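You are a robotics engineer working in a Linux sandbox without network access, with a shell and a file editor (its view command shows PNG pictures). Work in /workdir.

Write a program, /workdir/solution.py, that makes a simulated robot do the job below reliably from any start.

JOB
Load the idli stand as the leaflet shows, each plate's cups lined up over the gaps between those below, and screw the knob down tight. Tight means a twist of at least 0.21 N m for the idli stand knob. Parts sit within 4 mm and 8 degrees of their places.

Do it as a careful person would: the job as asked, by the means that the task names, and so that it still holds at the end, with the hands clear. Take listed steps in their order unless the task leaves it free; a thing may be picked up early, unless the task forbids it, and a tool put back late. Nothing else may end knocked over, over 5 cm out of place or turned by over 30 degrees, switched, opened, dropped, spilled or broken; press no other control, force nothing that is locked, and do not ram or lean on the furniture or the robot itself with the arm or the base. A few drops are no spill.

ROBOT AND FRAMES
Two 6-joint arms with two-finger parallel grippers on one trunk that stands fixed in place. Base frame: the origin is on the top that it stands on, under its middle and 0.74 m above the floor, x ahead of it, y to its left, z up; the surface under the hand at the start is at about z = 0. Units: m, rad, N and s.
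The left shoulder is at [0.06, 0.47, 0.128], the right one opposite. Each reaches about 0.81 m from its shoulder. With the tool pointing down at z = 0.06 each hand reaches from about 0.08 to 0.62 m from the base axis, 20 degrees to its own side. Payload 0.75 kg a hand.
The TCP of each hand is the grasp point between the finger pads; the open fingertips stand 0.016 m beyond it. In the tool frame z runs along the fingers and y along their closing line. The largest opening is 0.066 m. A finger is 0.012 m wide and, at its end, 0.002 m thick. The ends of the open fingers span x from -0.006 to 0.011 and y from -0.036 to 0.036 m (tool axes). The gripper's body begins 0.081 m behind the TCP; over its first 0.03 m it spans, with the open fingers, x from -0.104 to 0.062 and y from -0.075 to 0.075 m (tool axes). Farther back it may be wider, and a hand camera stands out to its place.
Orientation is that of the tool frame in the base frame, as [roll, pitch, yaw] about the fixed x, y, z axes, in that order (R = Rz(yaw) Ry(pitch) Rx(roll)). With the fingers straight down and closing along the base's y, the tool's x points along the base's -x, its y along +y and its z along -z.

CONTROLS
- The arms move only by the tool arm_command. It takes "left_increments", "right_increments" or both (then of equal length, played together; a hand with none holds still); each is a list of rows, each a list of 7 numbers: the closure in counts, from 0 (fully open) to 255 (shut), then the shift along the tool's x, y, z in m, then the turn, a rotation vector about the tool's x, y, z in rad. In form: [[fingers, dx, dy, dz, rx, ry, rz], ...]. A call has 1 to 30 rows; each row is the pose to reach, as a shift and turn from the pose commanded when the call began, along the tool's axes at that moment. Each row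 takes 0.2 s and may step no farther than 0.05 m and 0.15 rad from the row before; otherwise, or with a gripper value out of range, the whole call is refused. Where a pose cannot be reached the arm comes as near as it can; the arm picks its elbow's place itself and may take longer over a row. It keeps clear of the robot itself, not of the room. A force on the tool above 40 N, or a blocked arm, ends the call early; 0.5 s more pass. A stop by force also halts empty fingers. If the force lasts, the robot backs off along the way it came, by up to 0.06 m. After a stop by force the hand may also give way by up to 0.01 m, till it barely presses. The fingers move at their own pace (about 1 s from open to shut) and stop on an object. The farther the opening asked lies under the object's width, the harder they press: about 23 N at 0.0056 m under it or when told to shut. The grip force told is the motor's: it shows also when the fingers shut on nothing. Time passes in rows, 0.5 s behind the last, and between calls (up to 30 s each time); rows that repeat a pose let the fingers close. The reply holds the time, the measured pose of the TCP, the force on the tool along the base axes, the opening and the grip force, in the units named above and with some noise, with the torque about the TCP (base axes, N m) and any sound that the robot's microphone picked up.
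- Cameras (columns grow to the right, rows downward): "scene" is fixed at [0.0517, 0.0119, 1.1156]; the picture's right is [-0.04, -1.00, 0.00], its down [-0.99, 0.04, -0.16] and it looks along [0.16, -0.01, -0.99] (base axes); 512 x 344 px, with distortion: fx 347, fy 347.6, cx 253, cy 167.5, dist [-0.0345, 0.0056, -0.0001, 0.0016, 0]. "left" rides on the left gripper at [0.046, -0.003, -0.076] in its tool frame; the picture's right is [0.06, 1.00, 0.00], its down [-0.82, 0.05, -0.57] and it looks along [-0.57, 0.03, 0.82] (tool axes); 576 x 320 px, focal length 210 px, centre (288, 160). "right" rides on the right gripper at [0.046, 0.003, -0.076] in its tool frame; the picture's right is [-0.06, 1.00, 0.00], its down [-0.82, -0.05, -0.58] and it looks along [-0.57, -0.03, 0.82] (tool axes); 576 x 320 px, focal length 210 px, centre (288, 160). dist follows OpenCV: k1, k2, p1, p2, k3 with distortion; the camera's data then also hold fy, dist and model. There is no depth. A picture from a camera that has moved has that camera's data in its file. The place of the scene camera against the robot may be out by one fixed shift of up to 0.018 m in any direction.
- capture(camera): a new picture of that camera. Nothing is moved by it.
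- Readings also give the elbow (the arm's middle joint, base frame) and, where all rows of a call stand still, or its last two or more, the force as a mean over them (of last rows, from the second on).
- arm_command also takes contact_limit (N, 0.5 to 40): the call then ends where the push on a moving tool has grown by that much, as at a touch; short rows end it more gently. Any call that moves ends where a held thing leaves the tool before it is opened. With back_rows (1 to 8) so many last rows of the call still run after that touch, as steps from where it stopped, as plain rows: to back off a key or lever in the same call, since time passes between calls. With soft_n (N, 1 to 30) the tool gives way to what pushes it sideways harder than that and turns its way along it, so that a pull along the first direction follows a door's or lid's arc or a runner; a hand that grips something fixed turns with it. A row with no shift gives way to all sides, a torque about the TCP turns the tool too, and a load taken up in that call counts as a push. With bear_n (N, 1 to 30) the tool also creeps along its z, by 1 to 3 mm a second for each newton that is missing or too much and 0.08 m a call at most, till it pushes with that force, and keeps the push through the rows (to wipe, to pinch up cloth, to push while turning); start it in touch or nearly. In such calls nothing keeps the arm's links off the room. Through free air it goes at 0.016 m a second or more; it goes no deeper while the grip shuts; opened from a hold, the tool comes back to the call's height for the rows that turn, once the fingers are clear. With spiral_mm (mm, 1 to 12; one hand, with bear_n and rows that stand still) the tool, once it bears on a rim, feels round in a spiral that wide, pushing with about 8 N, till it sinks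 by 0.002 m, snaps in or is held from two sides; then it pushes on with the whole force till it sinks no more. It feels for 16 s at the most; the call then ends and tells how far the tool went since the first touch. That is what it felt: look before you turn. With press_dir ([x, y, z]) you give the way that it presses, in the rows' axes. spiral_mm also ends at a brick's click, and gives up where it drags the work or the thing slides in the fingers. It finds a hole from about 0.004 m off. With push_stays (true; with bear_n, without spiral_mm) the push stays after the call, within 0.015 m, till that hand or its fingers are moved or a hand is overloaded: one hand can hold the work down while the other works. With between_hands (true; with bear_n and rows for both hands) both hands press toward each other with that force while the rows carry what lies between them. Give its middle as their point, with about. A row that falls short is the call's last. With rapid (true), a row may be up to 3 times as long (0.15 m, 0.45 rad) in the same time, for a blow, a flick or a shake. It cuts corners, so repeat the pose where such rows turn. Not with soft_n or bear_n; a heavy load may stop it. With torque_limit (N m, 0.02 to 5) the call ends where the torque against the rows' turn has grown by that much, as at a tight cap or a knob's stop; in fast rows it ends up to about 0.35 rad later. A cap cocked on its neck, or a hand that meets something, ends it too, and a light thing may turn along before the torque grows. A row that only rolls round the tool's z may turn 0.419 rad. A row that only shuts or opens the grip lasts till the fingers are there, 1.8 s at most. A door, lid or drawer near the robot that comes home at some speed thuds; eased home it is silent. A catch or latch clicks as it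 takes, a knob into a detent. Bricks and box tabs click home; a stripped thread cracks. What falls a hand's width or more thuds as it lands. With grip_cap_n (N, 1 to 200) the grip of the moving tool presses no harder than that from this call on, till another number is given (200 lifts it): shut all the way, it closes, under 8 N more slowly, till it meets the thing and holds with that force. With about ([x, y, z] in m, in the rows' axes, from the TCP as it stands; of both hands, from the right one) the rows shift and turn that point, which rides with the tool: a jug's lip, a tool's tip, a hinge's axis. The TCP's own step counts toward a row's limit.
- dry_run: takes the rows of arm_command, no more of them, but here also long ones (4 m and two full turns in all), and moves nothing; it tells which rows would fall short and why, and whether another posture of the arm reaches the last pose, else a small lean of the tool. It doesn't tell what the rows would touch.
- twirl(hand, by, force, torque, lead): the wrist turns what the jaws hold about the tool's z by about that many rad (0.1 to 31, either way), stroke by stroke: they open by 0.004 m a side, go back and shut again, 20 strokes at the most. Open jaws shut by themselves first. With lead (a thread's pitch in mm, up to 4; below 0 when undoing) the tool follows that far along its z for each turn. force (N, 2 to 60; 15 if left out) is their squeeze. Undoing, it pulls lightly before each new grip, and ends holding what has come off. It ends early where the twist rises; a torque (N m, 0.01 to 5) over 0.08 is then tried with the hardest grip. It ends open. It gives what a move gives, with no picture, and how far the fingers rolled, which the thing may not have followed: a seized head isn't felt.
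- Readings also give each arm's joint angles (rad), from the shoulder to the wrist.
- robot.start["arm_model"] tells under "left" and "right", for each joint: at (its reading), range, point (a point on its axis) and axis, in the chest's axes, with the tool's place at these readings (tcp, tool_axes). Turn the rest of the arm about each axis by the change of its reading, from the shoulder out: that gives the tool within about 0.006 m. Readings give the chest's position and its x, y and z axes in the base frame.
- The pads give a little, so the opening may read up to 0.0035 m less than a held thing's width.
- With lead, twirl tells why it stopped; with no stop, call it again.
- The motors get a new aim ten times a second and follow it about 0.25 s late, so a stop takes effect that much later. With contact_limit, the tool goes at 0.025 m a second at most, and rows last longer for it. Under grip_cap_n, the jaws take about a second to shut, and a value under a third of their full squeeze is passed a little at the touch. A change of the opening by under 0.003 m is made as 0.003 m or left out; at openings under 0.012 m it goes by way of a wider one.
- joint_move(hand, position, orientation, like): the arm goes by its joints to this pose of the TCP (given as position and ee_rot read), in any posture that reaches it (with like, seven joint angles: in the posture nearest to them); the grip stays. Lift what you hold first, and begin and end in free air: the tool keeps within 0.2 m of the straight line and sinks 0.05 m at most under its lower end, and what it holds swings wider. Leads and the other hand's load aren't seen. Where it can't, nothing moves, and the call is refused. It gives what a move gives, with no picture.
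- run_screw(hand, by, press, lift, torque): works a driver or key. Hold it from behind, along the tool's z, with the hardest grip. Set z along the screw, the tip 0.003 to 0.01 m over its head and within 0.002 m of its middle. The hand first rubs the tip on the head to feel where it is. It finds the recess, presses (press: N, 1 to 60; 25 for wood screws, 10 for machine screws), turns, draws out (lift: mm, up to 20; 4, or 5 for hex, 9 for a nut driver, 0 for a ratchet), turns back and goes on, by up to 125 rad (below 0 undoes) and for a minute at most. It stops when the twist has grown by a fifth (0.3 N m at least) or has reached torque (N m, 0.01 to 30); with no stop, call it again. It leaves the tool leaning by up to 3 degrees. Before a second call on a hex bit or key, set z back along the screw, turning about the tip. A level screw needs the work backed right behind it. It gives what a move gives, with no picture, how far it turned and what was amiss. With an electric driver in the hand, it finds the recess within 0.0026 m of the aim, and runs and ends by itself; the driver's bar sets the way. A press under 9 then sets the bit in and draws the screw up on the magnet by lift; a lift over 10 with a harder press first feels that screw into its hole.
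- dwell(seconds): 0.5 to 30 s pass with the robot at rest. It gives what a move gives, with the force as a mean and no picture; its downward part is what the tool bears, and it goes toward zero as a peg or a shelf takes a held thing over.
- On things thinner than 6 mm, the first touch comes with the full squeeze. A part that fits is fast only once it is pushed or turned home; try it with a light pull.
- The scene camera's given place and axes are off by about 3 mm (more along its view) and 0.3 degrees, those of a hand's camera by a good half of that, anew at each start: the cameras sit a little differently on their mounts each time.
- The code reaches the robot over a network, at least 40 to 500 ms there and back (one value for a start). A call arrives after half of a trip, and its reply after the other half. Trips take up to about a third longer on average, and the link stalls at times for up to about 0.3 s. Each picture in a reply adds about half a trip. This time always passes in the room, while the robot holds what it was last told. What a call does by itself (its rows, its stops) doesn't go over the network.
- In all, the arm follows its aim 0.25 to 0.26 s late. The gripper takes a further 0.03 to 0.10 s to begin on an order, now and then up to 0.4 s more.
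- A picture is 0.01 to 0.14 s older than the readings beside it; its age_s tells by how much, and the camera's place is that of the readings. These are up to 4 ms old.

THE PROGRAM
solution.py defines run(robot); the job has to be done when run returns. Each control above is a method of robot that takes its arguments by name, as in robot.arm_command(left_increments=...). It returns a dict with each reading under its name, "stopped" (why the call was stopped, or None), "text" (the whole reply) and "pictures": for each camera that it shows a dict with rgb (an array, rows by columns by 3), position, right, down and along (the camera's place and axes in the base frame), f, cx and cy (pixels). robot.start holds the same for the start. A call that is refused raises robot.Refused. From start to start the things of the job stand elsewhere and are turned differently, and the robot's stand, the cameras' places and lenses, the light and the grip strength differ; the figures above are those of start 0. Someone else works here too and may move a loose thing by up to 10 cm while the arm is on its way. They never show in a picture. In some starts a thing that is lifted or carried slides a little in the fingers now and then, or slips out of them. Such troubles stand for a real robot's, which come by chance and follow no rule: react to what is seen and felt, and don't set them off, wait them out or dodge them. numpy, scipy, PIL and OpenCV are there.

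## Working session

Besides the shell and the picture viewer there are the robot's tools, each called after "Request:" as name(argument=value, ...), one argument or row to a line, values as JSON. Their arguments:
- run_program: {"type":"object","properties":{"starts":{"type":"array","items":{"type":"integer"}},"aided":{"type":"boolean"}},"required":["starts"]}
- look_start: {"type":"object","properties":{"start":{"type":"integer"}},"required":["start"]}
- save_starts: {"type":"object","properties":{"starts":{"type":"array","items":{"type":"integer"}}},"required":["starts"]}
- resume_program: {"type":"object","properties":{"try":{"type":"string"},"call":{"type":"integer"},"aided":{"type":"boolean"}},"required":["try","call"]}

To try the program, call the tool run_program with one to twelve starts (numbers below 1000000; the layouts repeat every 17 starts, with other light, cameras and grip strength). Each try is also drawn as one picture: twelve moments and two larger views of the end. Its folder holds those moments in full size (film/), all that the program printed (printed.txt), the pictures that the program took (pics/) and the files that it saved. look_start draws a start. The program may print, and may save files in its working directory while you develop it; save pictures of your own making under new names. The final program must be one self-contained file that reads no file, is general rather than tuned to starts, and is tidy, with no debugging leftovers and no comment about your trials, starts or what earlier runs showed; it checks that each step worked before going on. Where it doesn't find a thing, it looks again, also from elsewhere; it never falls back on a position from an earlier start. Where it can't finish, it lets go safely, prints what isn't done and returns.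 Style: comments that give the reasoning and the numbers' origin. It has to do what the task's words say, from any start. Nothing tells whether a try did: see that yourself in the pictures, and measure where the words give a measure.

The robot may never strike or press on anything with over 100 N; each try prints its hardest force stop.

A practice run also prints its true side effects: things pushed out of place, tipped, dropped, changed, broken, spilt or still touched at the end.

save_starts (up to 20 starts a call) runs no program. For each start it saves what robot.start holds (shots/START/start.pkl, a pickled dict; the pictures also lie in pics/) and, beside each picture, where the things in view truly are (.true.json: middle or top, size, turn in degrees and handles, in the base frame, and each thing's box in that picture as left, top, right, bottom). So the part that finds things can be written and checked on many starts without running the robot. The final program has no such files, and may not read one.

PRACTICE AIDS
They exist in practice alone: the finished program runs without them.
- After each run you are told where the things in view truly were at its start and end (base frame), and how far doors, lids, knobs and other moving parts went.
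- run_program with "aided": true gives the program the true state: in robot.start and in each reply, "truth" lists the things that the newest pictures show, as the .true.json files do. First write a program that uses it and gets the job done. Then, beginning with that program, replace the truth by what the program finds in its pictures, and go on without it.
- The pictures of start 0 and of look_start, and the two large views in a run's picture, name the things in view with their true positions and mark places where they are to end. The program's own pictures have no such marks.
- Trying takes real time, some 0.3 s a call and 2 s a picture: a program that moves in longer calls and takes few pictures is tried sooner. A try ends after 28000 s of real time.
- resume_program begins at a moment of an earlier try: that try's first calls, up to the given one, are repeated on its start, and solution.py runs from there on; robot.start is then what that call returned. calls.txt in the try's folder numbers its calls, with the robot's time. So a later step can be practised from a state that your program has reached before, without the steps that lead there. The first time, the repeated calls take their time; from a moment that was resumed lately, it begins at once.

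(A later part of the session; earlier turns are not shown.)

```bash
cd /workdir && md5sum solution.py dev/final_056.py && wc -l src/* && cat dev/build.sh && cat src/0_doc.py src/a_geom.py
```

```text
b6c29438d1ffb7583d73902e9bd88485  solution.py
b6c29438d1ffb7583d73902e9bd88485  dev/final_056.py
   15 src/0_doc.py
  205 src/a_geom.py
  364 src/b_see.py
  213 src/c_arm.py
  104 src/d_find.py
  127 src/e_plan.py
  170 src/f_scene.py
  596 src/g_job.py
 1794 total
#!/bin/bash
# build.sh [extra files...]: dev build; build.sh final: clean build
cd /workdir
if [ "$1" = final ]; then cat src/[0a-y]_*.py > solution.py; else cat src/[0a-y]_*.py "$@" dev/wrap.py > solution.py; fi
python -m py_compile solution.py && wc -l solution.py
"""Loads the idli stand: four times a spacer and a plate, then the collar, then the knob, screwed tight.

Each plate is turned an eighth of a turn from the one below, which puts its four cups over the gaps.

The bores leave the rod well under a millimetre of play, while the hands' read poses are millimetres and
degrees off. So every move rests on the hand cameras:

- `World` fits the parts' outlines to each picture, and so learns both where they are and how the arms err.
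- `Arm` moves a hand to a true pose, making up for those errors and for the joints' friction.
- `Scene` finds the things, and notices when one is no longer where it was.
- `Job` picks the next step from what is known, does it and checks it. After a `Mishap` (a slip, a drop, a
  thing moved by someone else) it empties the hands, looks for everything again and goes on from there.

Poses are 4 x 4 matrices in the base frame; units are m, rad and N.
"""
import copy
from collections import Counter, namedtuple
from itertools import product

import cv2
import numpy as np

MM = 1e-3
DEG = np.pi / 180
UP = np.array([0.0, 0.0, 1.0])
QUARTER = np.pi / 2
ALL_ROUND = np.arange(24) * 15 * DEG

# ---------------------------------------------------------------- the parts
# Sizes measured in close-up pictures. A part's frame lies on its axis, at the
# level where it would touch the table.
HEIGHT = {"spacer": 17 * MM, "collar": 9 * MM, "plate": 27 * MM, "knob": 26 * MM, "stand": 162 * MM}
RADIUS = {"spacer": 9.5 * MM, "collar": 14.2 * MM, "plate": 83 * MM, "knob": 16.4 * MM, "stand": 60.3 * MM}
HUB_RADIUS = 10 * MM
SHEET = 14 * MM           # top of a plate's sheet, and of the batter
CUP_RING, CUP_RADIUS = 46.6 * MM, 28.5 * MM
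BORE, CHAMFER = 4.3 * MM, 1.0 * MM
FOOT = 3.6 * MM           # thickness of the stand's disc
ROD_RADIUS, THREAD_RADIUS, THREAD_LENGTH = 3.7 * MM, 4.0 * MM, 14 * MM
COUNTERBORE = 5.5 * MM    # the knob slips this far over the rod before its thread begins
# The parts that can topple when they fall: their profiles (radius, height), the height of their thickest part's middle,
# and the tilts at which they come to rest. The knob has a head, a neck and a brass end; at 58 degrees it leans on that.
PROFILE = {"spacer": np.array([[9.5, 0], [9.5, 17]]) * MM,
           "knob": np.array([[9.5, 0], [10, 2.7], [10, 9], [15.9, 11], [15.9, 22.8], [13, 26]]) * MM}
MIDDLE = {"spacer": 8.5 * MM, "knob": 17 * MM}
TILTS = {"spacer": (QUARTER,), "knob": (58 * DEG, QUARTER, 138 * DEG, np.pi)}


# ----------------------------------------------------------------- geometry
def turn(vector):
    return cv2.Rodrigues(np.asarray(vector, float))[0]


def turn_vector(matrix):
    sine = 0.5 * np.array([matrix[2, 1] - matrix[1, 2], matrix[0, 2] - matrix[2, 0], matrix[1, 0] - matrix[0, 1]])
    size = np.linalg.norm(sine)
    return sine * np.arctan2(size, (np.trace(matrix) - 1) / 2) / max(size, 1e-12)


def frame(position=(0, 0, 0), axes=None):
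    pose = np.eye(4)
    pose[:3, 3] = position
    if axes is not None:
        pose[:3, :3] = axes
    return pose


def twist(six):
    """Pose from a shift and a rotation vector."""
    return frame(six[:3], turn(six[3:]))


def spin(axis, angle):
    return frame(axes=turn(np.eye(3)[axis] * angle))


def inverse(pose):
    return frame(-pose[:3, :3].T @ pose[:3, 3], pose[:3, :3].T)


def squared_up(pose):
    """The nearest pose with exactly square axes; rounding errors would otherwise grow from step to step."""
    left, _, right = np.linalg.svd(pose[:3, :3])
    return frame(pose[:3, 3], left @ right)


def alike(pose, other):
    step = inverse(pose) @ other
    return np.linalg.norm(step[:3, 3]) < 15 * MM and np.linalg.norm(turn_vector(step[:3, :3])) < 0.2


def carry(pose, points):
    return points @ pose[:3, :3].T + pose[:3, 3]


def shifted(pose, shift):
    return frame(shift) @ pose


def adjoint(pose):
    """Takes a small twist given in `pose`'s frame into the frame that `pose` is given in."""
    out = np.zeros((6, 6))
    out[:3, :3] = out[3:, 3:] = pose[:3, :3]
    out[:3, 3:] = np.cross(pose[:3, 3], pose[:3, :3].T).T
    return out


def wrap(angle, period=2 * np.pi):
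    return (angle + period / 2) % period - period / 2


def unit(angle):
    angle = np.asarray(angle, float)
    return np.stack([np.cos(angle), np.sin(angle), 0 * angle], -1)


def attitude(heading, lean):
    """Tool axes with the fingers leaning from straight down toward `heading`, the camera behind them."""
    return (spin(2, heading) @ spin(1, np.pi - lean))[:3, :3]


def upright(place, yaw):
    return frame(place, turn(UP * yaw))


def resting(kind, tilt):
    """The pose of a part with its top tilted toward x, as it rests on the table with its middle over the origin."""
    if not tilt:
        return frame()
    height = max(radius * np.sin(tilt) + (MIDDLE[kind] - z) * np.cos(tilt) for radius, z in PROFILE[kind])
    return frame(UP * height) @ spin(1, tilt) @ frame(-UP * MIDDLE[kind])


def heading_of(tool):
    return np.arctan2(-tool[0, 1], tool[1, 1])


def yaw_of(pose):
    return np.arctan2(pose[1, 0], pose[0, 0])


def read_pose(reply, side):
    roll, pitch, yaw = reply[side + "_ee_rot"]
    return frame(reply[side + "_position"]) @ spin(2, yaw) @ spin(1, pitch) @ spin(0, roll)


def camera_pose(picture):
    axes = np.column_stack([picture["right"], picture["down"], picture["along"]])
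    return squared_up(frame(picture["position"], axes))


# --------------------------------------------------------------- arm model
class Chain:
    """Kinematics of one arm: as its motors read it, and as it truly is for given error terms."""

    AXES = (2, 1, 1, 2, 1, 2)
    # Spreads of the error terms. The joints' zero offsets make up the stated
    # 2 to 6 degrees; the mount's spread is the stated one.
    SPREAD = np.concatenate([
        [0.012, 0.012, 0.015, 0.03, 0.03, 0.03],          # joint zeros
        [0.003] * 3 + [0.008] * 3,                        # foot of the arm
        ([0.0004] * 3 + [0.0015] * 3) * 5,                # links
        [0.0015] * 3 + [0.004] * 3,                       # camera mount
        [0.02] * 4,                                       # sag under its own weight, rad per m of lever
        [0.01] * 4,                                       # more sag under a plate
    ])

    def __init__(self, start, side):
        model = start["arm_model"][side]
        points = np.array(model["point"]) + start["chest position"]
        tcp = np.array(model["tcp"]) + start["chest position"]
        self.shoulder = points[1]
        self.upper = np.linalg.norm(points[3] - points[1])
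        self.fore = np.linalg.norm(points[5] - points[3])
        self.hand = np.linalg.norm(tcp - points[5])
        self.mount = inverse(read_pose(start, side)) @ camera_pose(start["pictures"][side])

    def to_wrist(self, pose):
        return pose[:3, 3] - self.hand * pose[:3, 2] - self.shoulder

    def drawn_in(self, pose, span):
        """The pose, shifted level toward the shoulder if its wrist is farther from that than `span`."""
        x, y, z = self.to_wrist(pose)
        return shifted(pose, np.array([x, y, 0]) * min(np.sqrt(span ** 2 - z ** 2) / np.hypot(x, y) - 1, 0))

    def joints(self, pose):
        """Bearing, upper arm's slope, elbow's bend (0 is straight), forearm roll, wrist bend, hand roll."""
        to_wrist = self.to_wrist(pose)
        span = np.linalg.norm(to_wrist)
        cosine = (span ** 2 - self.upper ** 2 - self.fore ** 2) / (2 * self.upper * self.fore)
        elbow = np.arccos(np.clip(cosine, -1, 1))
        bearing = np.arctan2(to_wrist[1], to_wrist[0])
        slope = np.arccos(to_wrist[2] / span) - np.arctan2(self.fore * np.sin(elbow),
                                                           self.upper + self.fore * np.cos(elbow))
        wrist = (turn(UP * bearing) @ turn([0, slope + elbow, 0])).T @ pose[:3, :3]
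        return np.array([bearing, slope, elbow, np.arctan2(wrist[1, 2], wrist[0, 2]),
                         np.arccos(np.clip(wrist[2, 2], -1, 1)), np.arctan2(wrist[2, 1], -wrist[2, 0])])

    def links(self, angles, faults=np.zeros((6, 6))):
        """The frame ahead of each joint, then the tool's."""
        pose, out = frame(self.shoulder), []
        for axis, angle, fault, length in zip(self.AXES, angles, faults, (0, self.upper, self.fore, 0, 0, self.hand)):
            out.append(pose @ twist(fault))
            pose = out[-1] @ spin(axis, angle) @ frame(UP * length)
        return out + [pose]

    def true(self, read, errors, load):
        """True tool and camera poses for a read pose, and the camera's twist (base frame) per error term."""
        angles = self.joints(read)
        weight_at = read[:3, 3] - 0.1 * read[:3, 2]
        levers = np.zeros((6, 8))
        for j, link in enumerate(self.links(angles)[1:5], 1):
            for k, point in ((j - 1, weight_at), (j + 3, read[:3, 3])):
                levers[j, k] = -np.cross(link[:3, self.AXES[j]], point - link[:3, 3])[2]
        levers[:, 4:] *= load
        links = self.links(angles + errors[:6] + levers @ errors[48:], errors[6:42].reshape(6, 6))
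        camera = links[6] @ self.mount @ twist(errors[42:48])
        moves = [adjoint(link) for link in links[:6]]
        by_joint = np.column_stack([move[:, 3 + axis] for move, axis in zip(moves, self.AXES)])
        return links[6], camera, np.hstack([by_joint, *moves, adjoint(camera), by_joint @ levers])
```

```bash
cd /workdir && cat src/b_see.py
```

```text
# ----------------------------------------------------------------- pictures
# Corners of one finger in the tool frame: x, distance outward from its pad, z.
FINGER = np.array([[-4.5, 0, 16.5], [8, 0, 16.5], [-4.5, 3, 16.5], [8, 3, 16.5], [29, 0, -50], [27, 16, -45],
                   [-18, 0, -66], [-18, 25, -66], [36, 0, -66], [36, 25, -60]]) * MM


class View:
    """One picture of a hand camera, with the pose that the motors read for it."""

    def __init__(self, picture, side, chain, width, load):
        self.side, self.load = side, load
        self.read = camera_pose(picture) @ inverse(chain.mount)
        self.focal = picture["f"]
        self.centre = np.array([picture["cx"], picture["cy"]]) - 0.5
        # The square root evens out the grain between dark and bright areas.
        self.colour = cv2.GaussianBlur(np.sqrt(picture["rgb"].astype(np.float32) / 255), (0, 0), 0.6)
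        self.gray = self.colour.mean(axis=2)
        self.red = 2 * (self.colour[..., 0] - self.colour[..., 1])
        self.free = np.zeros(self.gray.shape, np.uint8)
        self.free[3:-3, 3:-3] = 1
        for sign in (-1, 1):
            corners = (FINGER + [0, width / 2, 0]) * [1, sign, 1]
            pixels = self.project(carry(inverse(chain.mount), corners)).astype(np.int32)
            cv2.fillConvexPoly(self.free, cv2.convexHull(pixels), 0)
        self.free = cv2.erode(self.free, np.ones((7, 7), np.uint8))
        self.blinds = []     # discs that hide what is behind them: (pose in the camera's frame, radius)

    def project(self, points):
        pixels = points[..., :2] / np.maximum(points[..., 2:], 5 * MM) * self.focal + self.centre
        return np.clip(pixels, -1e4, 1e4)

    def sees(self, points):
        pixels = self.project(points)
        seen = (points[..., 2] > 0.02) & (sample(self.free, pixels, cv2.INTER_NEAREST) > 0)
        for disc, radius in self.blinds:
            middle, normal = disc[:3, 3], disc[:3, 2]
            share = (middle @ normal) / (points @ normal + 1e-9)
            inside = np.linalg.norm(points * share[..., None] - middle, axis=-1) < radius
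            seen &= ~(inside & (share > 0) & (share < 1) & (abs((points - middle) @ normal) > 6 * MM))
        return seen


def sample(image, pixels, how=cv2.INTER_LINEAR):
    grid = pixels.astype(np.float32).reshape(-1, pixels.shape[-2], 2)
    return cv2.remap(image, grid, None, how).reshape(pixels.shape[:-1] + image.shape[2:])


def outline(thing, eye, focal):
    """Points on the edges that a part shows to an eye: rows of place, direction, outward direction, polarity.

    Polarity 1 means brighter inside, -1 darker inside, 0 either way.
    """
    kind, covered, mounted, rows = thing.kind, thing.covered, thing.mounted, []

    def circle(radius, z, polarity, half=0, at=(0, 0, 0)):
        to_eye = eye - at - UP * z
        count = int(np.clip(2 * np.pi * radius * focal / np.linalg.norm(to_eye) / 3.5, 10, 56))
        out = unit(np.arctan2(to_eye[1], to_eye[0]) + (np.arange(count) + 0.5) * 2 * np.pi / count)
        out = out[half * (out @ to_eye - radius) >= 0]      # half: 1 the near side, -1 the far side
        rows.append(np.column_stack([out * radius + at + UP * z, np.cross(UP, out), out, np.full(len(out), polarity)]))

    def flanks(radius, low, high, polarity):
        away = np.hypot(eye[0], eye[1])
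        if away < 2 * radius or high <= low:
            return
        count = int(np.clip((high - low) * away * focal / np.sum((eye - UP * high) ** 2) / 3.5, 2, 24))
        for sign in (-1, 1):
            out = unit(np.arctan2(eye[1], eye[0]) + sign * np.arccos(radius / away))
            rows.append(np.array([[*(out * radius + UP * z), *UP, *out, polarity]
                                  for z in np.linspace(low, high, count)]))

    def bore(top):
        circle(BORE + CHAMFER, top, -1, 1)
        if not mounted:
            circle(BORE, top - CHAMFER, -1, -1)

    radius, top = RADIUS[kind], HEIGHT[kind]
    close = np.linalg.norm(eye - UP * top) < 0.2     # from farther off the small edges blur into each other
    if thing.tilt or thing.doubtful and kind == "knob":
        # Its silhouette: what of its profile's circles and flanks does not have the part itself behind it.
        profile = PROFILE[kind][kind == "knob":]     # brass shows only against the red
        for (radius, z), (next_radius, next_z) in zip(profile, np.roll(profile, -1, axis=0)):
            circle(radius, z, 1)
            if radius == next_radius:
                flanks(radius, z + 2 * MM, next_z - 2 * MM, 1)
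        if kind == "knob" and eye[2] > top:
            circle(*profile[-1], 0, 1)
        elif kind == "knob" and eye[2] < 0:
            circle(*profile[0], -1, 1)
            circle(*PROFILE[kind][0], -1, -1)
        edges = np.vstack(rows)
        rays = edges[:, :3] + np.linspace(-0.03, 0.03, 61)[:, None, None] * (eye - edges[:, :3]) / np.linalg.norm(eye)
        solid = np.interp(rays[..., 2], *PROFILE[kind].T[::-1], 0, 0) - 0.3 * MM
        backed = np.any(np.hypot(rays[..., 0], rays[..., 1]) < solid, axis=0)
        return edges[close & (backed == (edges[:, 9] < 1))]
    if kind == "plate":
        for cup in unit(np.arange(4) * QUARTER):
            circle(CUP_RADIUS, SHEET, 1, at=cup * CUP_RING)
        circle(radius, SHEET, 1, -1)
        if close and not covered:
            bore(top)
            circle(HUB_RADIUS, top, 0, -1)
            flanks(HUB_RADIUS, SHEET + 2 * MM, top - 2 * MM, 0)
    elif kind == "stand":
        if covered < 40 * MM:
            circle(radius, FOOT, 1)
        flanks(THREAD_RADIUS, max(covered, top - THREAD_LENGTH) + MM, top - 2 * MM, 0)
        flanks(ROD_RADIUS, max(covered + 6 * MM, top - 0.07), top - THREAD_LENGTH - 3 * MM, 0)
    elif kind == "knob":
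        # Eight lobes; this is their mean radius, and that of the flat top.
        circle(14.55 * MM, top - 1.5 * MM, 1, -1)
        circle(15.05 * MM, 9.5 * MM, 1, 1)
        flanks(15.8 * MM, 11 * MM, top - 4 * MM, 1)
    elif not covered:
        # Steel is brighter than the table, but may be darker than a plate behind it.
        if close or not mounted:
            circle(radius, top, not mounted, -1)
            circle(radius - 0.2 * MM, top, not mounted, 1)
        if close:
            bore(top)
            flanks(radius, 2 * MM, top - 2 * MM, 0)
            circle(radius, 0, 0, 1)
    return np.vstack(rows) if rows else np.zeros((0, 10))


class Contour:
    """A part's outline laid over a picture, for a pose given in the camera's frame."""

    def __init__(self, view, thing, pose):
        self.view, self.kind, self.pose = view, thing.kind, pose
        self.image = view.red if thing.kind == "knob" else view.gray
        rows = outline(thing, inverse(pose)[:3, 3], view.focal)
        self.total = len(rows)
        self.rows = rows[view.sees(carry(pose, rows[:, :3]))] if len(rows) else rows
        self.support = 0.0     # the share of these points that have found an edge
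        self.needed = 0.4 if thing.kind == "stand" else 0.5
        # The knob's lobes stand a millimetre out of the circle that is taken for it. In pixels:
        self.rough = (thing.kind == "knob") * round(2 * MM * view.focal / np.linalg.norm(pose[:3, 3])) / 2
        if thing.kind == "plate" and np.linalg.norm(pose[:3, 3]) < 0.17:
            self.needed = 0.3     # from so near, the glare of the cups' walls reverses many edges

    def lay(self, motion):
        """Pixels, outward normals, and the pixels moved along those per unit of twist."""
        pose = self.pose @ twist(motion)
        points = carry(pose, self.rows[:, :3])
        pixels = self.view.project(points)
        along, out = (self.view.project(points + 1e-5 * directions @ pose[:3, :3].T) - pixels
                      for directions in (self.rows[:, 3:6], self.rows[:, 6:9]))
        normals = along[:, ::-1] * [1, -1] / (np.linalg.norm(along, axis=1, keepdims=True) + 1e-12)
        normals *= np.sign(np.sum(normals * out, axis=1, keepdims=True))
        slope = np.column_stack([normals, -np.sum(normals * points[:, :2], axis=1) / points[:, 2]])
        slope = slope * self.view.focal / points[:, 2:] @ pose[:3, :3]
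        return pixels, normals, np.hstack([slope, np.cross(self.rows[:, :3], slope)])

    def steps(self, pixels, normals, half):
        """Brightness step across each edge point, signed so that the expected one is positive."""
        step = sample(self.image, pixels - half * normals) - sample(self.image, pixels + half * normals)
        return np.where(self.rows[:, 9] == 0, abs(step), step * self.rows[:, 9])

    def search(self, prior):
        """The yaw and the shift in pixels at which most of the outline meets an edge, given the twist's covariance."""
        slopes, yaws = self.lay(np.zeros(6))[2], [0.0]
        if self.kind == "plate":
            # Steps of 0.04 rad move a cup by under 2 mm.
            yaws = 0.04 * np.array(sorted(range(-5, 6), key=abs)[:1 + 2 * int(2.5 * np.sqrt(prior[5, 5]) / 0.04)])
        reach = np.clip(2.5 * np.sqrt(np.einsum("ni,ij,nj->n", slopes, prior, slopes).max()), 2, 28)
        ticks = np.arange(-np.ceil(reach), np.ceil(reach) + 1)
        shifts = np.stack(np.meshgrid(ticks, ticks), -1).reshape(-1, 1, 2)
        found = []
        for yaw in yaws:
            pixels, normals, _ = self.lay(np.eye(6)[5] * yaw)
            # Capped, so that one glaring edge cannot outvote many faint ones.
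            scores = np.tanh(self.steps(pixels + shifts, normals, 1.2) / 0.1).mean(axis=1)
            scores -= 0.1 * np.sum(shifts[:, 0] ** 2, axis=1) / reach ** 2
            found.append((yaw, shifts[scores.argmax(), 0], scores.max()))
        return max(found, key=lambda option: option[2])[:2]

    def edges(self, pixels, normals, reach):
        """Distance along each normal to the best edge within `reach` pixels, and whether there is one."""
        ticks = np.arange(-reach - 0.5, reach + 0.6, 0.5)
        steps = self.steps(pixels + ticks[:, None, None] * normals, normals, 0.8)
        peaks = (steps[1:-1] >= steps[:-2]) & (steps[1:-1] > steps[2:]) & (steps[1:-1] > 0.018)
        rank = peaks * np.sqrt(abs(steps[1:-1])) * np.exp(-(ticks[1:-1, None] / reach) ** 2)
        best, index = rank.argmax(axis=0) + 1, np.arange(len(pixels))
        before, peak, after = (steps[best + k, index] for k in (-1, 0, 1))
        fine = np.clip(0.25 * (before - after) / np.minimum(before - 2 * peak + after, -1e-6), -0.25, 0.25)
        return ticks[best] + fine, rank.max(axis=0) > 0


def align(contours, prior):
    """Twists that bring the contours onto the picture's edges, given their joint covariance.

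    Returns the twists and their covariance, and leaves with each contour the
    share of its points that found an edge.
    """
    count = len(contours)
    motion, stiffness = np.zeros((count, 6)), np.linalg.inv(prior)
    motion[:, 5], shifts = zip(*(contour.search(prior[6 * k:6 * k + 6, 6 * k:6 * k + 6])
                                 for k, contour in enumerate(contours)))
    for reach, tolerance in ((3, 2.0), (3, 1.2), (2, 0.8), (2, 0.7), (1.5, 0.7)):
        targets = []
        for k, contour in enumerate(contours):
            pixels, normals, _ = contour.lay(motion[k])
            distance, found = contour.edges(pixels + shifts[k], normals, reach + contour.rough)
            targets.append((pixels + shifts[k] + normals * distance[:, None], found))
            contour.support = np.mean(found & (abs(distance) < 1.0 + contour.rough))
        for step in range(3):
            information, pull = stiffness.copy(), -stiffness @ motion.ravel()
            for k, (contour, (target, found)) in enumerate(zip(contours, targets)):
                pixels, normals, slopes = contour.lay(motion[k])
                miss = np.sum((target - pixels) * normals, axis=1)
                # One pixel per point: three times the scatter, as the errors along an edge go together.
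                scale = tolerance + contour.rough + (0 if step else np.linalg.norm(shifts[k]))
                weight = found / (1 + (miss / scale) ** 2)
                if contour.kind == "knob":
                    weight = weight / 4
                information[6 * k:6 * k + 6, 6 * k:6 * k + 6] += slopes.T @ (slopes * weight[:, None])
                pull[6 * k:6 * k + 6] += slopes.T @ (weight * miss)
            motion += np.linalg.solve(information, pull).reshape(count, 6)
        shifts = np.zeros((count, 2))
    return motion.ravel(), np.linalg.inv(information)


def refit(view, thing, pose, tool):
    """A held part's pose in the camera's frame, found from its last one, and the share of its outline that fits.

    `tool` is given in that frame too.
    """
    view.blinds = []
    # A knob's outline is much the same at any small tilt, and its lobes make it a poor gauge of distance.
    # So its height in the fingers, which tells whether it is on the rod, is changed only on good evidence.
    tilts = thing.kind != "knob"
    usual = np.repeat([1.2 * MM, 0.02], 3) if tilts else np.array([1.2 * MM, 1.2 * MM, 0.4 * MM, 0.001, 0.001, 0.001])

    def fit(start, spreads):
        for spread in spreads:
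            contour = Contour(view, thing, start)
            if len(contour.rows) < 8:
                return 0.0, start
            start = start @ twist(align([contour], np.diag(usual * spread) ** 2)[0])
        return contour.support, start

    near = fit(pose, (1.0, 0.5))
    # It may have slid along the pads, or swung between them. A wide search can be misled, so it has to win clearly.
    pads = tool @ frame(UP * 8 * MM)
    starts = [pads @ spin(1, swing * DEG) @ inverse(pads) @ pose for swing in ((0, -7, 7, -15, 15) if tilts else (0,))]
    far = max((fit(start, (3.0, 1.0, 0.5)) for start in starts), key=lambda option: option[0])
    return far if far[0] > near[0] + 0.15 else near


# ---------------------------------------------------------------- the world
class Thing:
    def __init__(self, kind, index):
        self.kind, self.index = kind, index     # index: where its x, y, z and yaw stand in the state
        self.covered = 0.0                      # other parts hide its rod or its hub up to this height
        self.mounted = False                    # whether the rod passes through its bore
        self.tilt = 0.0                         # if it has toppled: toward its yaw
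        self.doubtful = False                   # whether it takes a close look to tell that
        self.hemmed = False                     # whether the stand keeps the hands from it
        self.misses = 0                         # pictures in a row that should have shown it and didn't


class World:
    """Kalman filter over both arms' error terms and the places of the things.

    The read pose of a hand is degrees off, but in a way that a few constant
    terms describe. Every picture of things of known size on the flat table
    refines those terms along with the places.
    """

    def __init__(self, chains):
        self.chains, size = chains, len(Chain.SPREAD)
        self.terms = {side: slice(k * size, (k + 1) * size) for k, side in enumerate(chains)}
        self.mean = np.zeros(size * len(chains))
        self.cov = np.diag(np.tile(Chain.SPREAD, len(chains)) ** 2)
        self.things = []

    def add(self, kind, place, spread, on=None):
        self.things.append(Thing(kind, len(self.mean)))
        self.mean, self.cov = np.pad(self.mean, (0, 4)), np.pad(self.cov, (0, 4))
        self.put(self.things[-1], place, spread, on)
        return self.things[-1]

    def put(self, thing, place, spread, on=None):
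        """Sets a thing's x, y, z and yaw anew; with `on`, its x and y go with those of that thing."""
        own = slice(thing.index, thing.index + 4)
        keep = np.eye(len(self.mean))
        keep[own] = 0
        if on:
            keep[thing.index:thing.index + 2, on.index:on.index + 2] = np.eye(2)
        self.mean[own] = place
        self.cov = keep @ self.cov @ keep.T
        self.cov[own, own] += np.diag(np.square(spread))

    def loosen(self, things, spread):
        """Allows for the things having moved, together, by about this x, y, z and yaw."""
        for axis, amount in enumerate(spread):
            where = [thing.index + axis for thing in things]
            self.cov[np.ix_(where, where)] += amount ** 2

    def place(self, thing):
        return self.mean[thing.index:thing.index + 3].copy()

    def yaw(self, thing):
        return self.mean[thing.index + 3]

    def foot(self, thing):
        return upright(self.place(thing), self.yaw(thing))

    def pose(self, thing):
        return self.foot(thing) @ resting(thing.kind, thing.tilt)

    def turn_to(self, thing, yaw):
        self.mean[thing.index + 3] = yaw

    def all(self, kind):
        return [thing for thing in self.things if thing.kind == kind]

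    def apart(self, thing, place):
        return np.linalg.norm((self.place(thing) - place)[:2])

    def true(self, side, read, load):
        return self.chains[side].true(read, self.mean[self.terms[side]], load)

    def camera(self, view):
        return self.true(view.side, view.read, view.load)[1]

    def observe(self, view, things):
        """Takes in a picture. Returns the things that it confirms, and those that it should show but doesn't."""
        _, camera, by_term = self.true(view.side, view.read, view.load)
        missed, entries = [], []
        for thing in things:
            pose = inverse(camera) @ self.pose(thing)
            contour = Contour(view, thing, pose)
            height = (camera[2, 3] - self.place(thing)[2] - SHEET) / np.linalg.norm(pose[:3, 3])
            # Far or grazing views add bias rather than knowledge.
            fair = thing.kind == "stand" or height > 0.2 and len(contour.rows) >= 0.3 * contour.total
            if fair and len(contour.rows) >= 8 and np.linalg.norm(pose[:3, 3]) < 0.6:
                entries.append((thing, contour))
        while entries:
            gain = np.zeros((6 * len(entries), len(self.mean)))
            by_camera = np.vstack([-adjoint(inverse(contour.pose)) for _, contour in entries])
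            gain[:, self.terms[view.side]] = by_camera @ adjoint(inverse(camera)) @ by_term
            for k, (thing, _) in enumerate(entries):
                by_place = adjoint(inverse(self.pose(thing)) @ frame(self.place(thing)))
                gain[6 * k:6 * k + 6, thing.index:thing.index + 4] = by_place[:, [0, 1, 2, 5]]
            # What the terms leave unexplained in a camera's pose, and the bias of one outline's fit.
            stray = np.diag(np.repeat([0.25 * MM, 0.0012], 3) ** 2)
            bias = np.diag(np.tile(np.repeat([0.2 * MM, 0.002], 3), len(entries)) ** 2)
            prior = gain @ self.cov @ gain.T + by_camera @ stray @ by_camera.T + bias
            motion, posterior = align([contour for _, contour in entries], prior)
            worst = min(entries, key=lambda entry: entry[1].support - entry[1].needed)
            if worst[1].support < worst[1].needed:
                entries.remove(worst)
                missed.append(worst[0])
                continue
            blend = np.linalg.solve(prior, gain @ self.cov).T
            self.mean = self.mean + blend @ motion
            self.cov = self.cov - blend @ (prior - posterior) @ blend.T
            self.cov = (self.cov + self.cov.T) / 2
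            break
        return [thing for thing, _ in entries], missed
```

```bash
cd /workdir && cat src/c_arm.py
```

```text
# ----------------------------------------------------------------- the arms
class Mishap(Exception):
    """A step did not work out. The job takes a fresh look and goes on from what it finds."""


class Arm:
    """Moves one hand to true poses. Commands and readings are in the motors' terms; the world translates."""

    FULL_OPENING = 0.066
    # How far a command must lead each joint, going up and going down in angle, before
    # friction lets it follow (rad). Gravity makes the two unequal. The values are on
    # the low side, so as not to overshoot; every small step corrects them.
    LEAD = {1: np.array([1, -3, -1, 3, 2, 3]) * 1e-3, -1: np.array([-1.5, -34, -12, -4, -7, -4]) * 1e-3}
    SLACK = np.array([0.8, 2.5, 4, 6, 6, 6]) * 1e-3          # a joint is not reversed for less: it jitters as much
    MORE_LEAD = np.array([5, 28, 14, 14, 10, 12]) * 1e-3     # the most that friction adds to that in any posture
    STOPS = np.array([3.0, 1.39, 2.88, 3.0, 2.17, 3.0])      # just short of the joints' ends, which would end a call
    EASY_SPAN = 0.585                                        # shoulder to wrist with the elbow bent by half a radian
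    STIFFNESS = {1: 160, 2: 350}                             # of shoulder and elbow, N m a radian

    def __init__(self, robot, side, world):
        self.robot, self.side, self.world, self.chain = robot, side, world, world.chains[side]
        self.reply = robot.start
        self.opening = self.FULL_OPENING
        self.lead, self.way = dict(self.LEAD), np.ones(6)
        self.held = None     # the thing in the fingers
        self.grip = None     # and its pose in the camera's frame
        self.aim = self.read
        self.regain()

    @property
    def read(self):
        return read_pose(self.reply, self.side)

    @property
    def width(self):
        return self.reply[self.side + "_width"]

    @property
    def push(self):
        """The upward force on the tool, with the joints' friction in it."""
        return self.reply[self.side + "_contact_force"][2]

    @property
    def twist(self):
        """The torque against a clockwise turn of an upright hand, with the wrist's own friction in it."""
        return -self.read[:3, 2] @ self.reply[self.side + "_ft_torque"]

    @property
    def rolled(self):
        """The last joint's commanded angle."""
        return self.chain.joints(self.aim)[5]

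    @property
    def load(self):
        return float(bool(self.held) and self.held.kind in ("plate", "stand"))

    @property
    def tool(self):
        return self.world.true(self.side, self.read, self.load)[0]

    @property
    def camera(self):
        return self.world.true(self.side, self.read, self.load)[1]

    @property
    def part(self):
        """The true pose of the held thing."""
        return self.camera @ self.grip

    def holding(self, part):
        """The tool pose that gives the held thing this pose."""
        return part @ inverse(self.part) @ self.tool

    def to_read(self, tool):
        """The reading at which the tool truly has this pose."""
        read = tool
        for _ in range(4):
            read = read @ inverse(self.world.true(self.side, read, self.load)[0]) @ tool
        return read

    def regain(self):
        """Rows count from the commanded pose, which is unknown after a stop. An absolute move sets it anew."""
        self.aim = self.read
        try:
            self.reply = self.robot.joint_move(hand=self.side, position=self.reply[self.side + "_position"],
                                               orientation=self.reply[self.side + "_ee_rot"],
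                                               like=self.reply[self.side + "_joint angles"])
        except self.robot.Refused:
            pass     # then the reading is the best guess, good to about a centimetre

    def play(self, poses):
        counts = int(round(255 * (1 - self.opening / self.FULL_OPENING)))
        for first in range(0, len(poses), 30):
            steps = [inverse(self.aim) @ pose for pose in poses[first:first + 30]]
            rows = [[counts, *map(float, step[:3, 3]), *map(float, turn_vector(step[:3, :3]))] for step in steps]
            try:
                self.reply = self.robot.arm_command(**{self.side + "_increments": rows})
            except self.robot.Refused as refusal:
                raise Mishap(f"the {self.side} arm refused a move: {refusal}") from refusal
            self.aim = squared_up(self.aim @ steps[-1])
            # Friction leaves the tool up to 3 cm off its command; more means that it has fallen short.
            short = "out of reach" in self.reply["text"] or np.linalg.norm((self.read - self.aim)[:3, 3]) > 0.05
            if self.reply["stopped"] or short:
                reason = self.reply["stopped"] or "it fell short"
                self.regain()
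                raise Mishap(f"the {self.side} arm stopped: {reason}")

    def fingers(self, opening):
        self.opening = opening
        self.play([self.aim] * 3)

    def roll(self, angle, pace=0.21):
        """Turns the last joint alone, by `pace` a row."""
        # In calls of under half a turn, beyond which a rotation vector would be ambiguous.
        calls = int(abs(angle) / 2.6) + 1
        count = int(abs(angle) / calls / pace) + 1
        for _ in range(calls):
            rows = [self.aim @ spin(2, angle * share) for share in np.arange(1, count + 1) / count / calls]
            self.play(rows + rows[-1:] * 2)

    def press(self, newtons):
        """Adds this much downward push. Done joint by joint, since a lower pose would also push sideways."""
        angles = self.chain.joints(self.aim)
        links = self.chain.links(angles)
        for j, stiffness in self.STIFFNESS.items():
            angles[j] += newtons * np.linalg.norm((links[6] - links[j])[:2, 3]) / stiffness
        self.play(self.path(self.aim, self.chain.links(angles)[6]))

    def fits(self, thing):
        """Whether the shut fingers span the part's width, or its length if it lies. The pads give by up to 3.5 mm."""
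        sizes = [GRIP_WIDTH[thing.kind]] + [HEIGHT[thing.kind]] * (thing.tilt == QUARTER)
        return any(-5.5 * MM < self.width - size < 4 * MM for size in sizes)

    def path(self, start, goal, polar=False):
        """Rows from one pose to another: straight, or swung round the shoulder so as to keep clear of it."""
        hub, ends = frame(self.chain.shoulder), []
        for pose in (start, goal):
            bearing = polar * np.arctan2(*(pose - hub)[1::-1, 3])
            local = spin(2, -bearing) @ inverse(hub) @ pose
            # The heading is taken the way round that passes the arm's own direction, not the wrist's stop.
            heading = polar * heading_of(local)
            ends.append((bearing, heading, local[:3, 3], turn(-UP * heading) @ local[:3, :3]))
        (bearing, heading, first, axes), (last_bearing, last_heading, last, last_axes) = ends
        swing, veer, tip = last_bearing - bearing, last_heading - heading, turn_vector(last_axes @ axes.T)
        length = np.hypot(np.linalg.norm(last - first), swing * max(first[0], last[0]))
        # Rows may be 0.05 m and 0.15 rad long, of which the friction's lead takes up to a third.
        # The ends are eased, which makes the middle rows 1.57 times the mean.
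        count = int(1.57 * max(length / 0.028, np.hypot(np.linalg.norm(tip), swing + veer) / 0.1)) + 1
        rows = [hub @ spin(2, bearing + share * swing)
                @ frame(first + share * (last - first), turn(UP * (heading + share * veer)) @ turn(share * tip) @ axes)
                for share in (1 - np.cos(np.pi * np.arange(1, count + 1) / count)) / 2]
        # A hand that turns on its way can take the wrist farther out than at either end.
        span = max(self.EASY_SPAN, *(np.linalg.norm(self.chain.to_wrist(pose)) for pose in (start, goal)))
        return [self.chain.drawn_in(row, span) for row in rows] if polar else rows

    def follow(self, poses):
        """Goes through read poses, each joint commanded past its goal by the lag that friction gives it."""
        at, rows = self.chain.joints(self.read), [self.aim]
        for pose in poses:
            want = self.chain.joints(pose)
            self.way = np.where(wrap(want - at) * self.way < -self.SLACK, -self.way, self.way)
            at = np.where(wrap(want - at) * self.way > 0, want, at)
            angles = want + np.where(self.way > 0, self.lead[1], self.lead[-1])
            row = self.chain.links(np.clip(angles, -self.STOPS, self.STOPS))[6]
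            step = inverse(rows[-1]) @ row
            fits = np.linalg.norm(step[:3, 3]) < 0.048 and np.linalg.norm(turn_vector(step[:3, :3])) < 0.145
            rows += [row] if fits else self.path(rows[-1], row)
        self.play(rows[1:] + rows[-1:] * 2)     # two rows at rest let the arm catch up

    def move(self, *tools, polar=False):
        """Goes through true tool poses in free air, to within some millimetres."""
        poses = [self.read]
        for tool in tools:
            poses += self.path(poses[-1], self.to_read(tool), polar)
        self.lead = dict(self.LEAD)
        self.follow(poses[1:])

    def rise(self):
        if aloft(self.tool)[2, 3] > self.tool[2, 3] + 0.01:
            self.move(aloft(self.tool))

    def step(self, tool):
        """A short move that also learns the friction here, and so ends within about a millimetre."""
        goal = self.to_read(tool)
        want = self.chain.joints(goal)
        need = wrap(want - self.chain.joints(self.read))
        self.follow(self.path(self.read, goal))
        left = wrap(want - self.chain.joints(self.read))
        for sign, usual in self.LEAD.items():
            # Half of what is left over is learnt, the rest being jitter. The bound keeps the lead
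            # from winding up against something that blocks the tool.
            lead = self.lead[sign] + 0.5 * left * (self.way == sign) * (need * sign > 0)
            self.lead[sign] = usual + np.clip(lead - usual, -self.MORE_LEAD, self.MORE_LEAD)

    def settle(self, tool, across=0.8 * MM, along=1.2 * MM, tries=8):
        """Steps until the tool is this near its goal sideways and in height. Returns how far off and above it is."""
        for _ in range(tries):
            self.step(tool)
            miss = (self.tool - tool)[:3, 3]
            if np.hypot(*miss[:2]) < across and abs(miss[2]) < along:
                break
        return np.hypot(*miss[:2]), miss[2]

    def look(self):
        picture = self.robot.capture(camera=self.side)["pictures"][self.side]
        view = View(picture, self.side, self.chain, self.width, self.load)
        if self.held:
            kind = self.held.kind
            view.blinds.append((self.grip @ frame(UP * SHEET), RADIUS[kind] + 3 * MM) if kind == "plate" else
                               (frame(carry(self.grip, UP * HEIGHT[kind] / 2)), RADIUS[kind] + 6 * MM))
        return view
```

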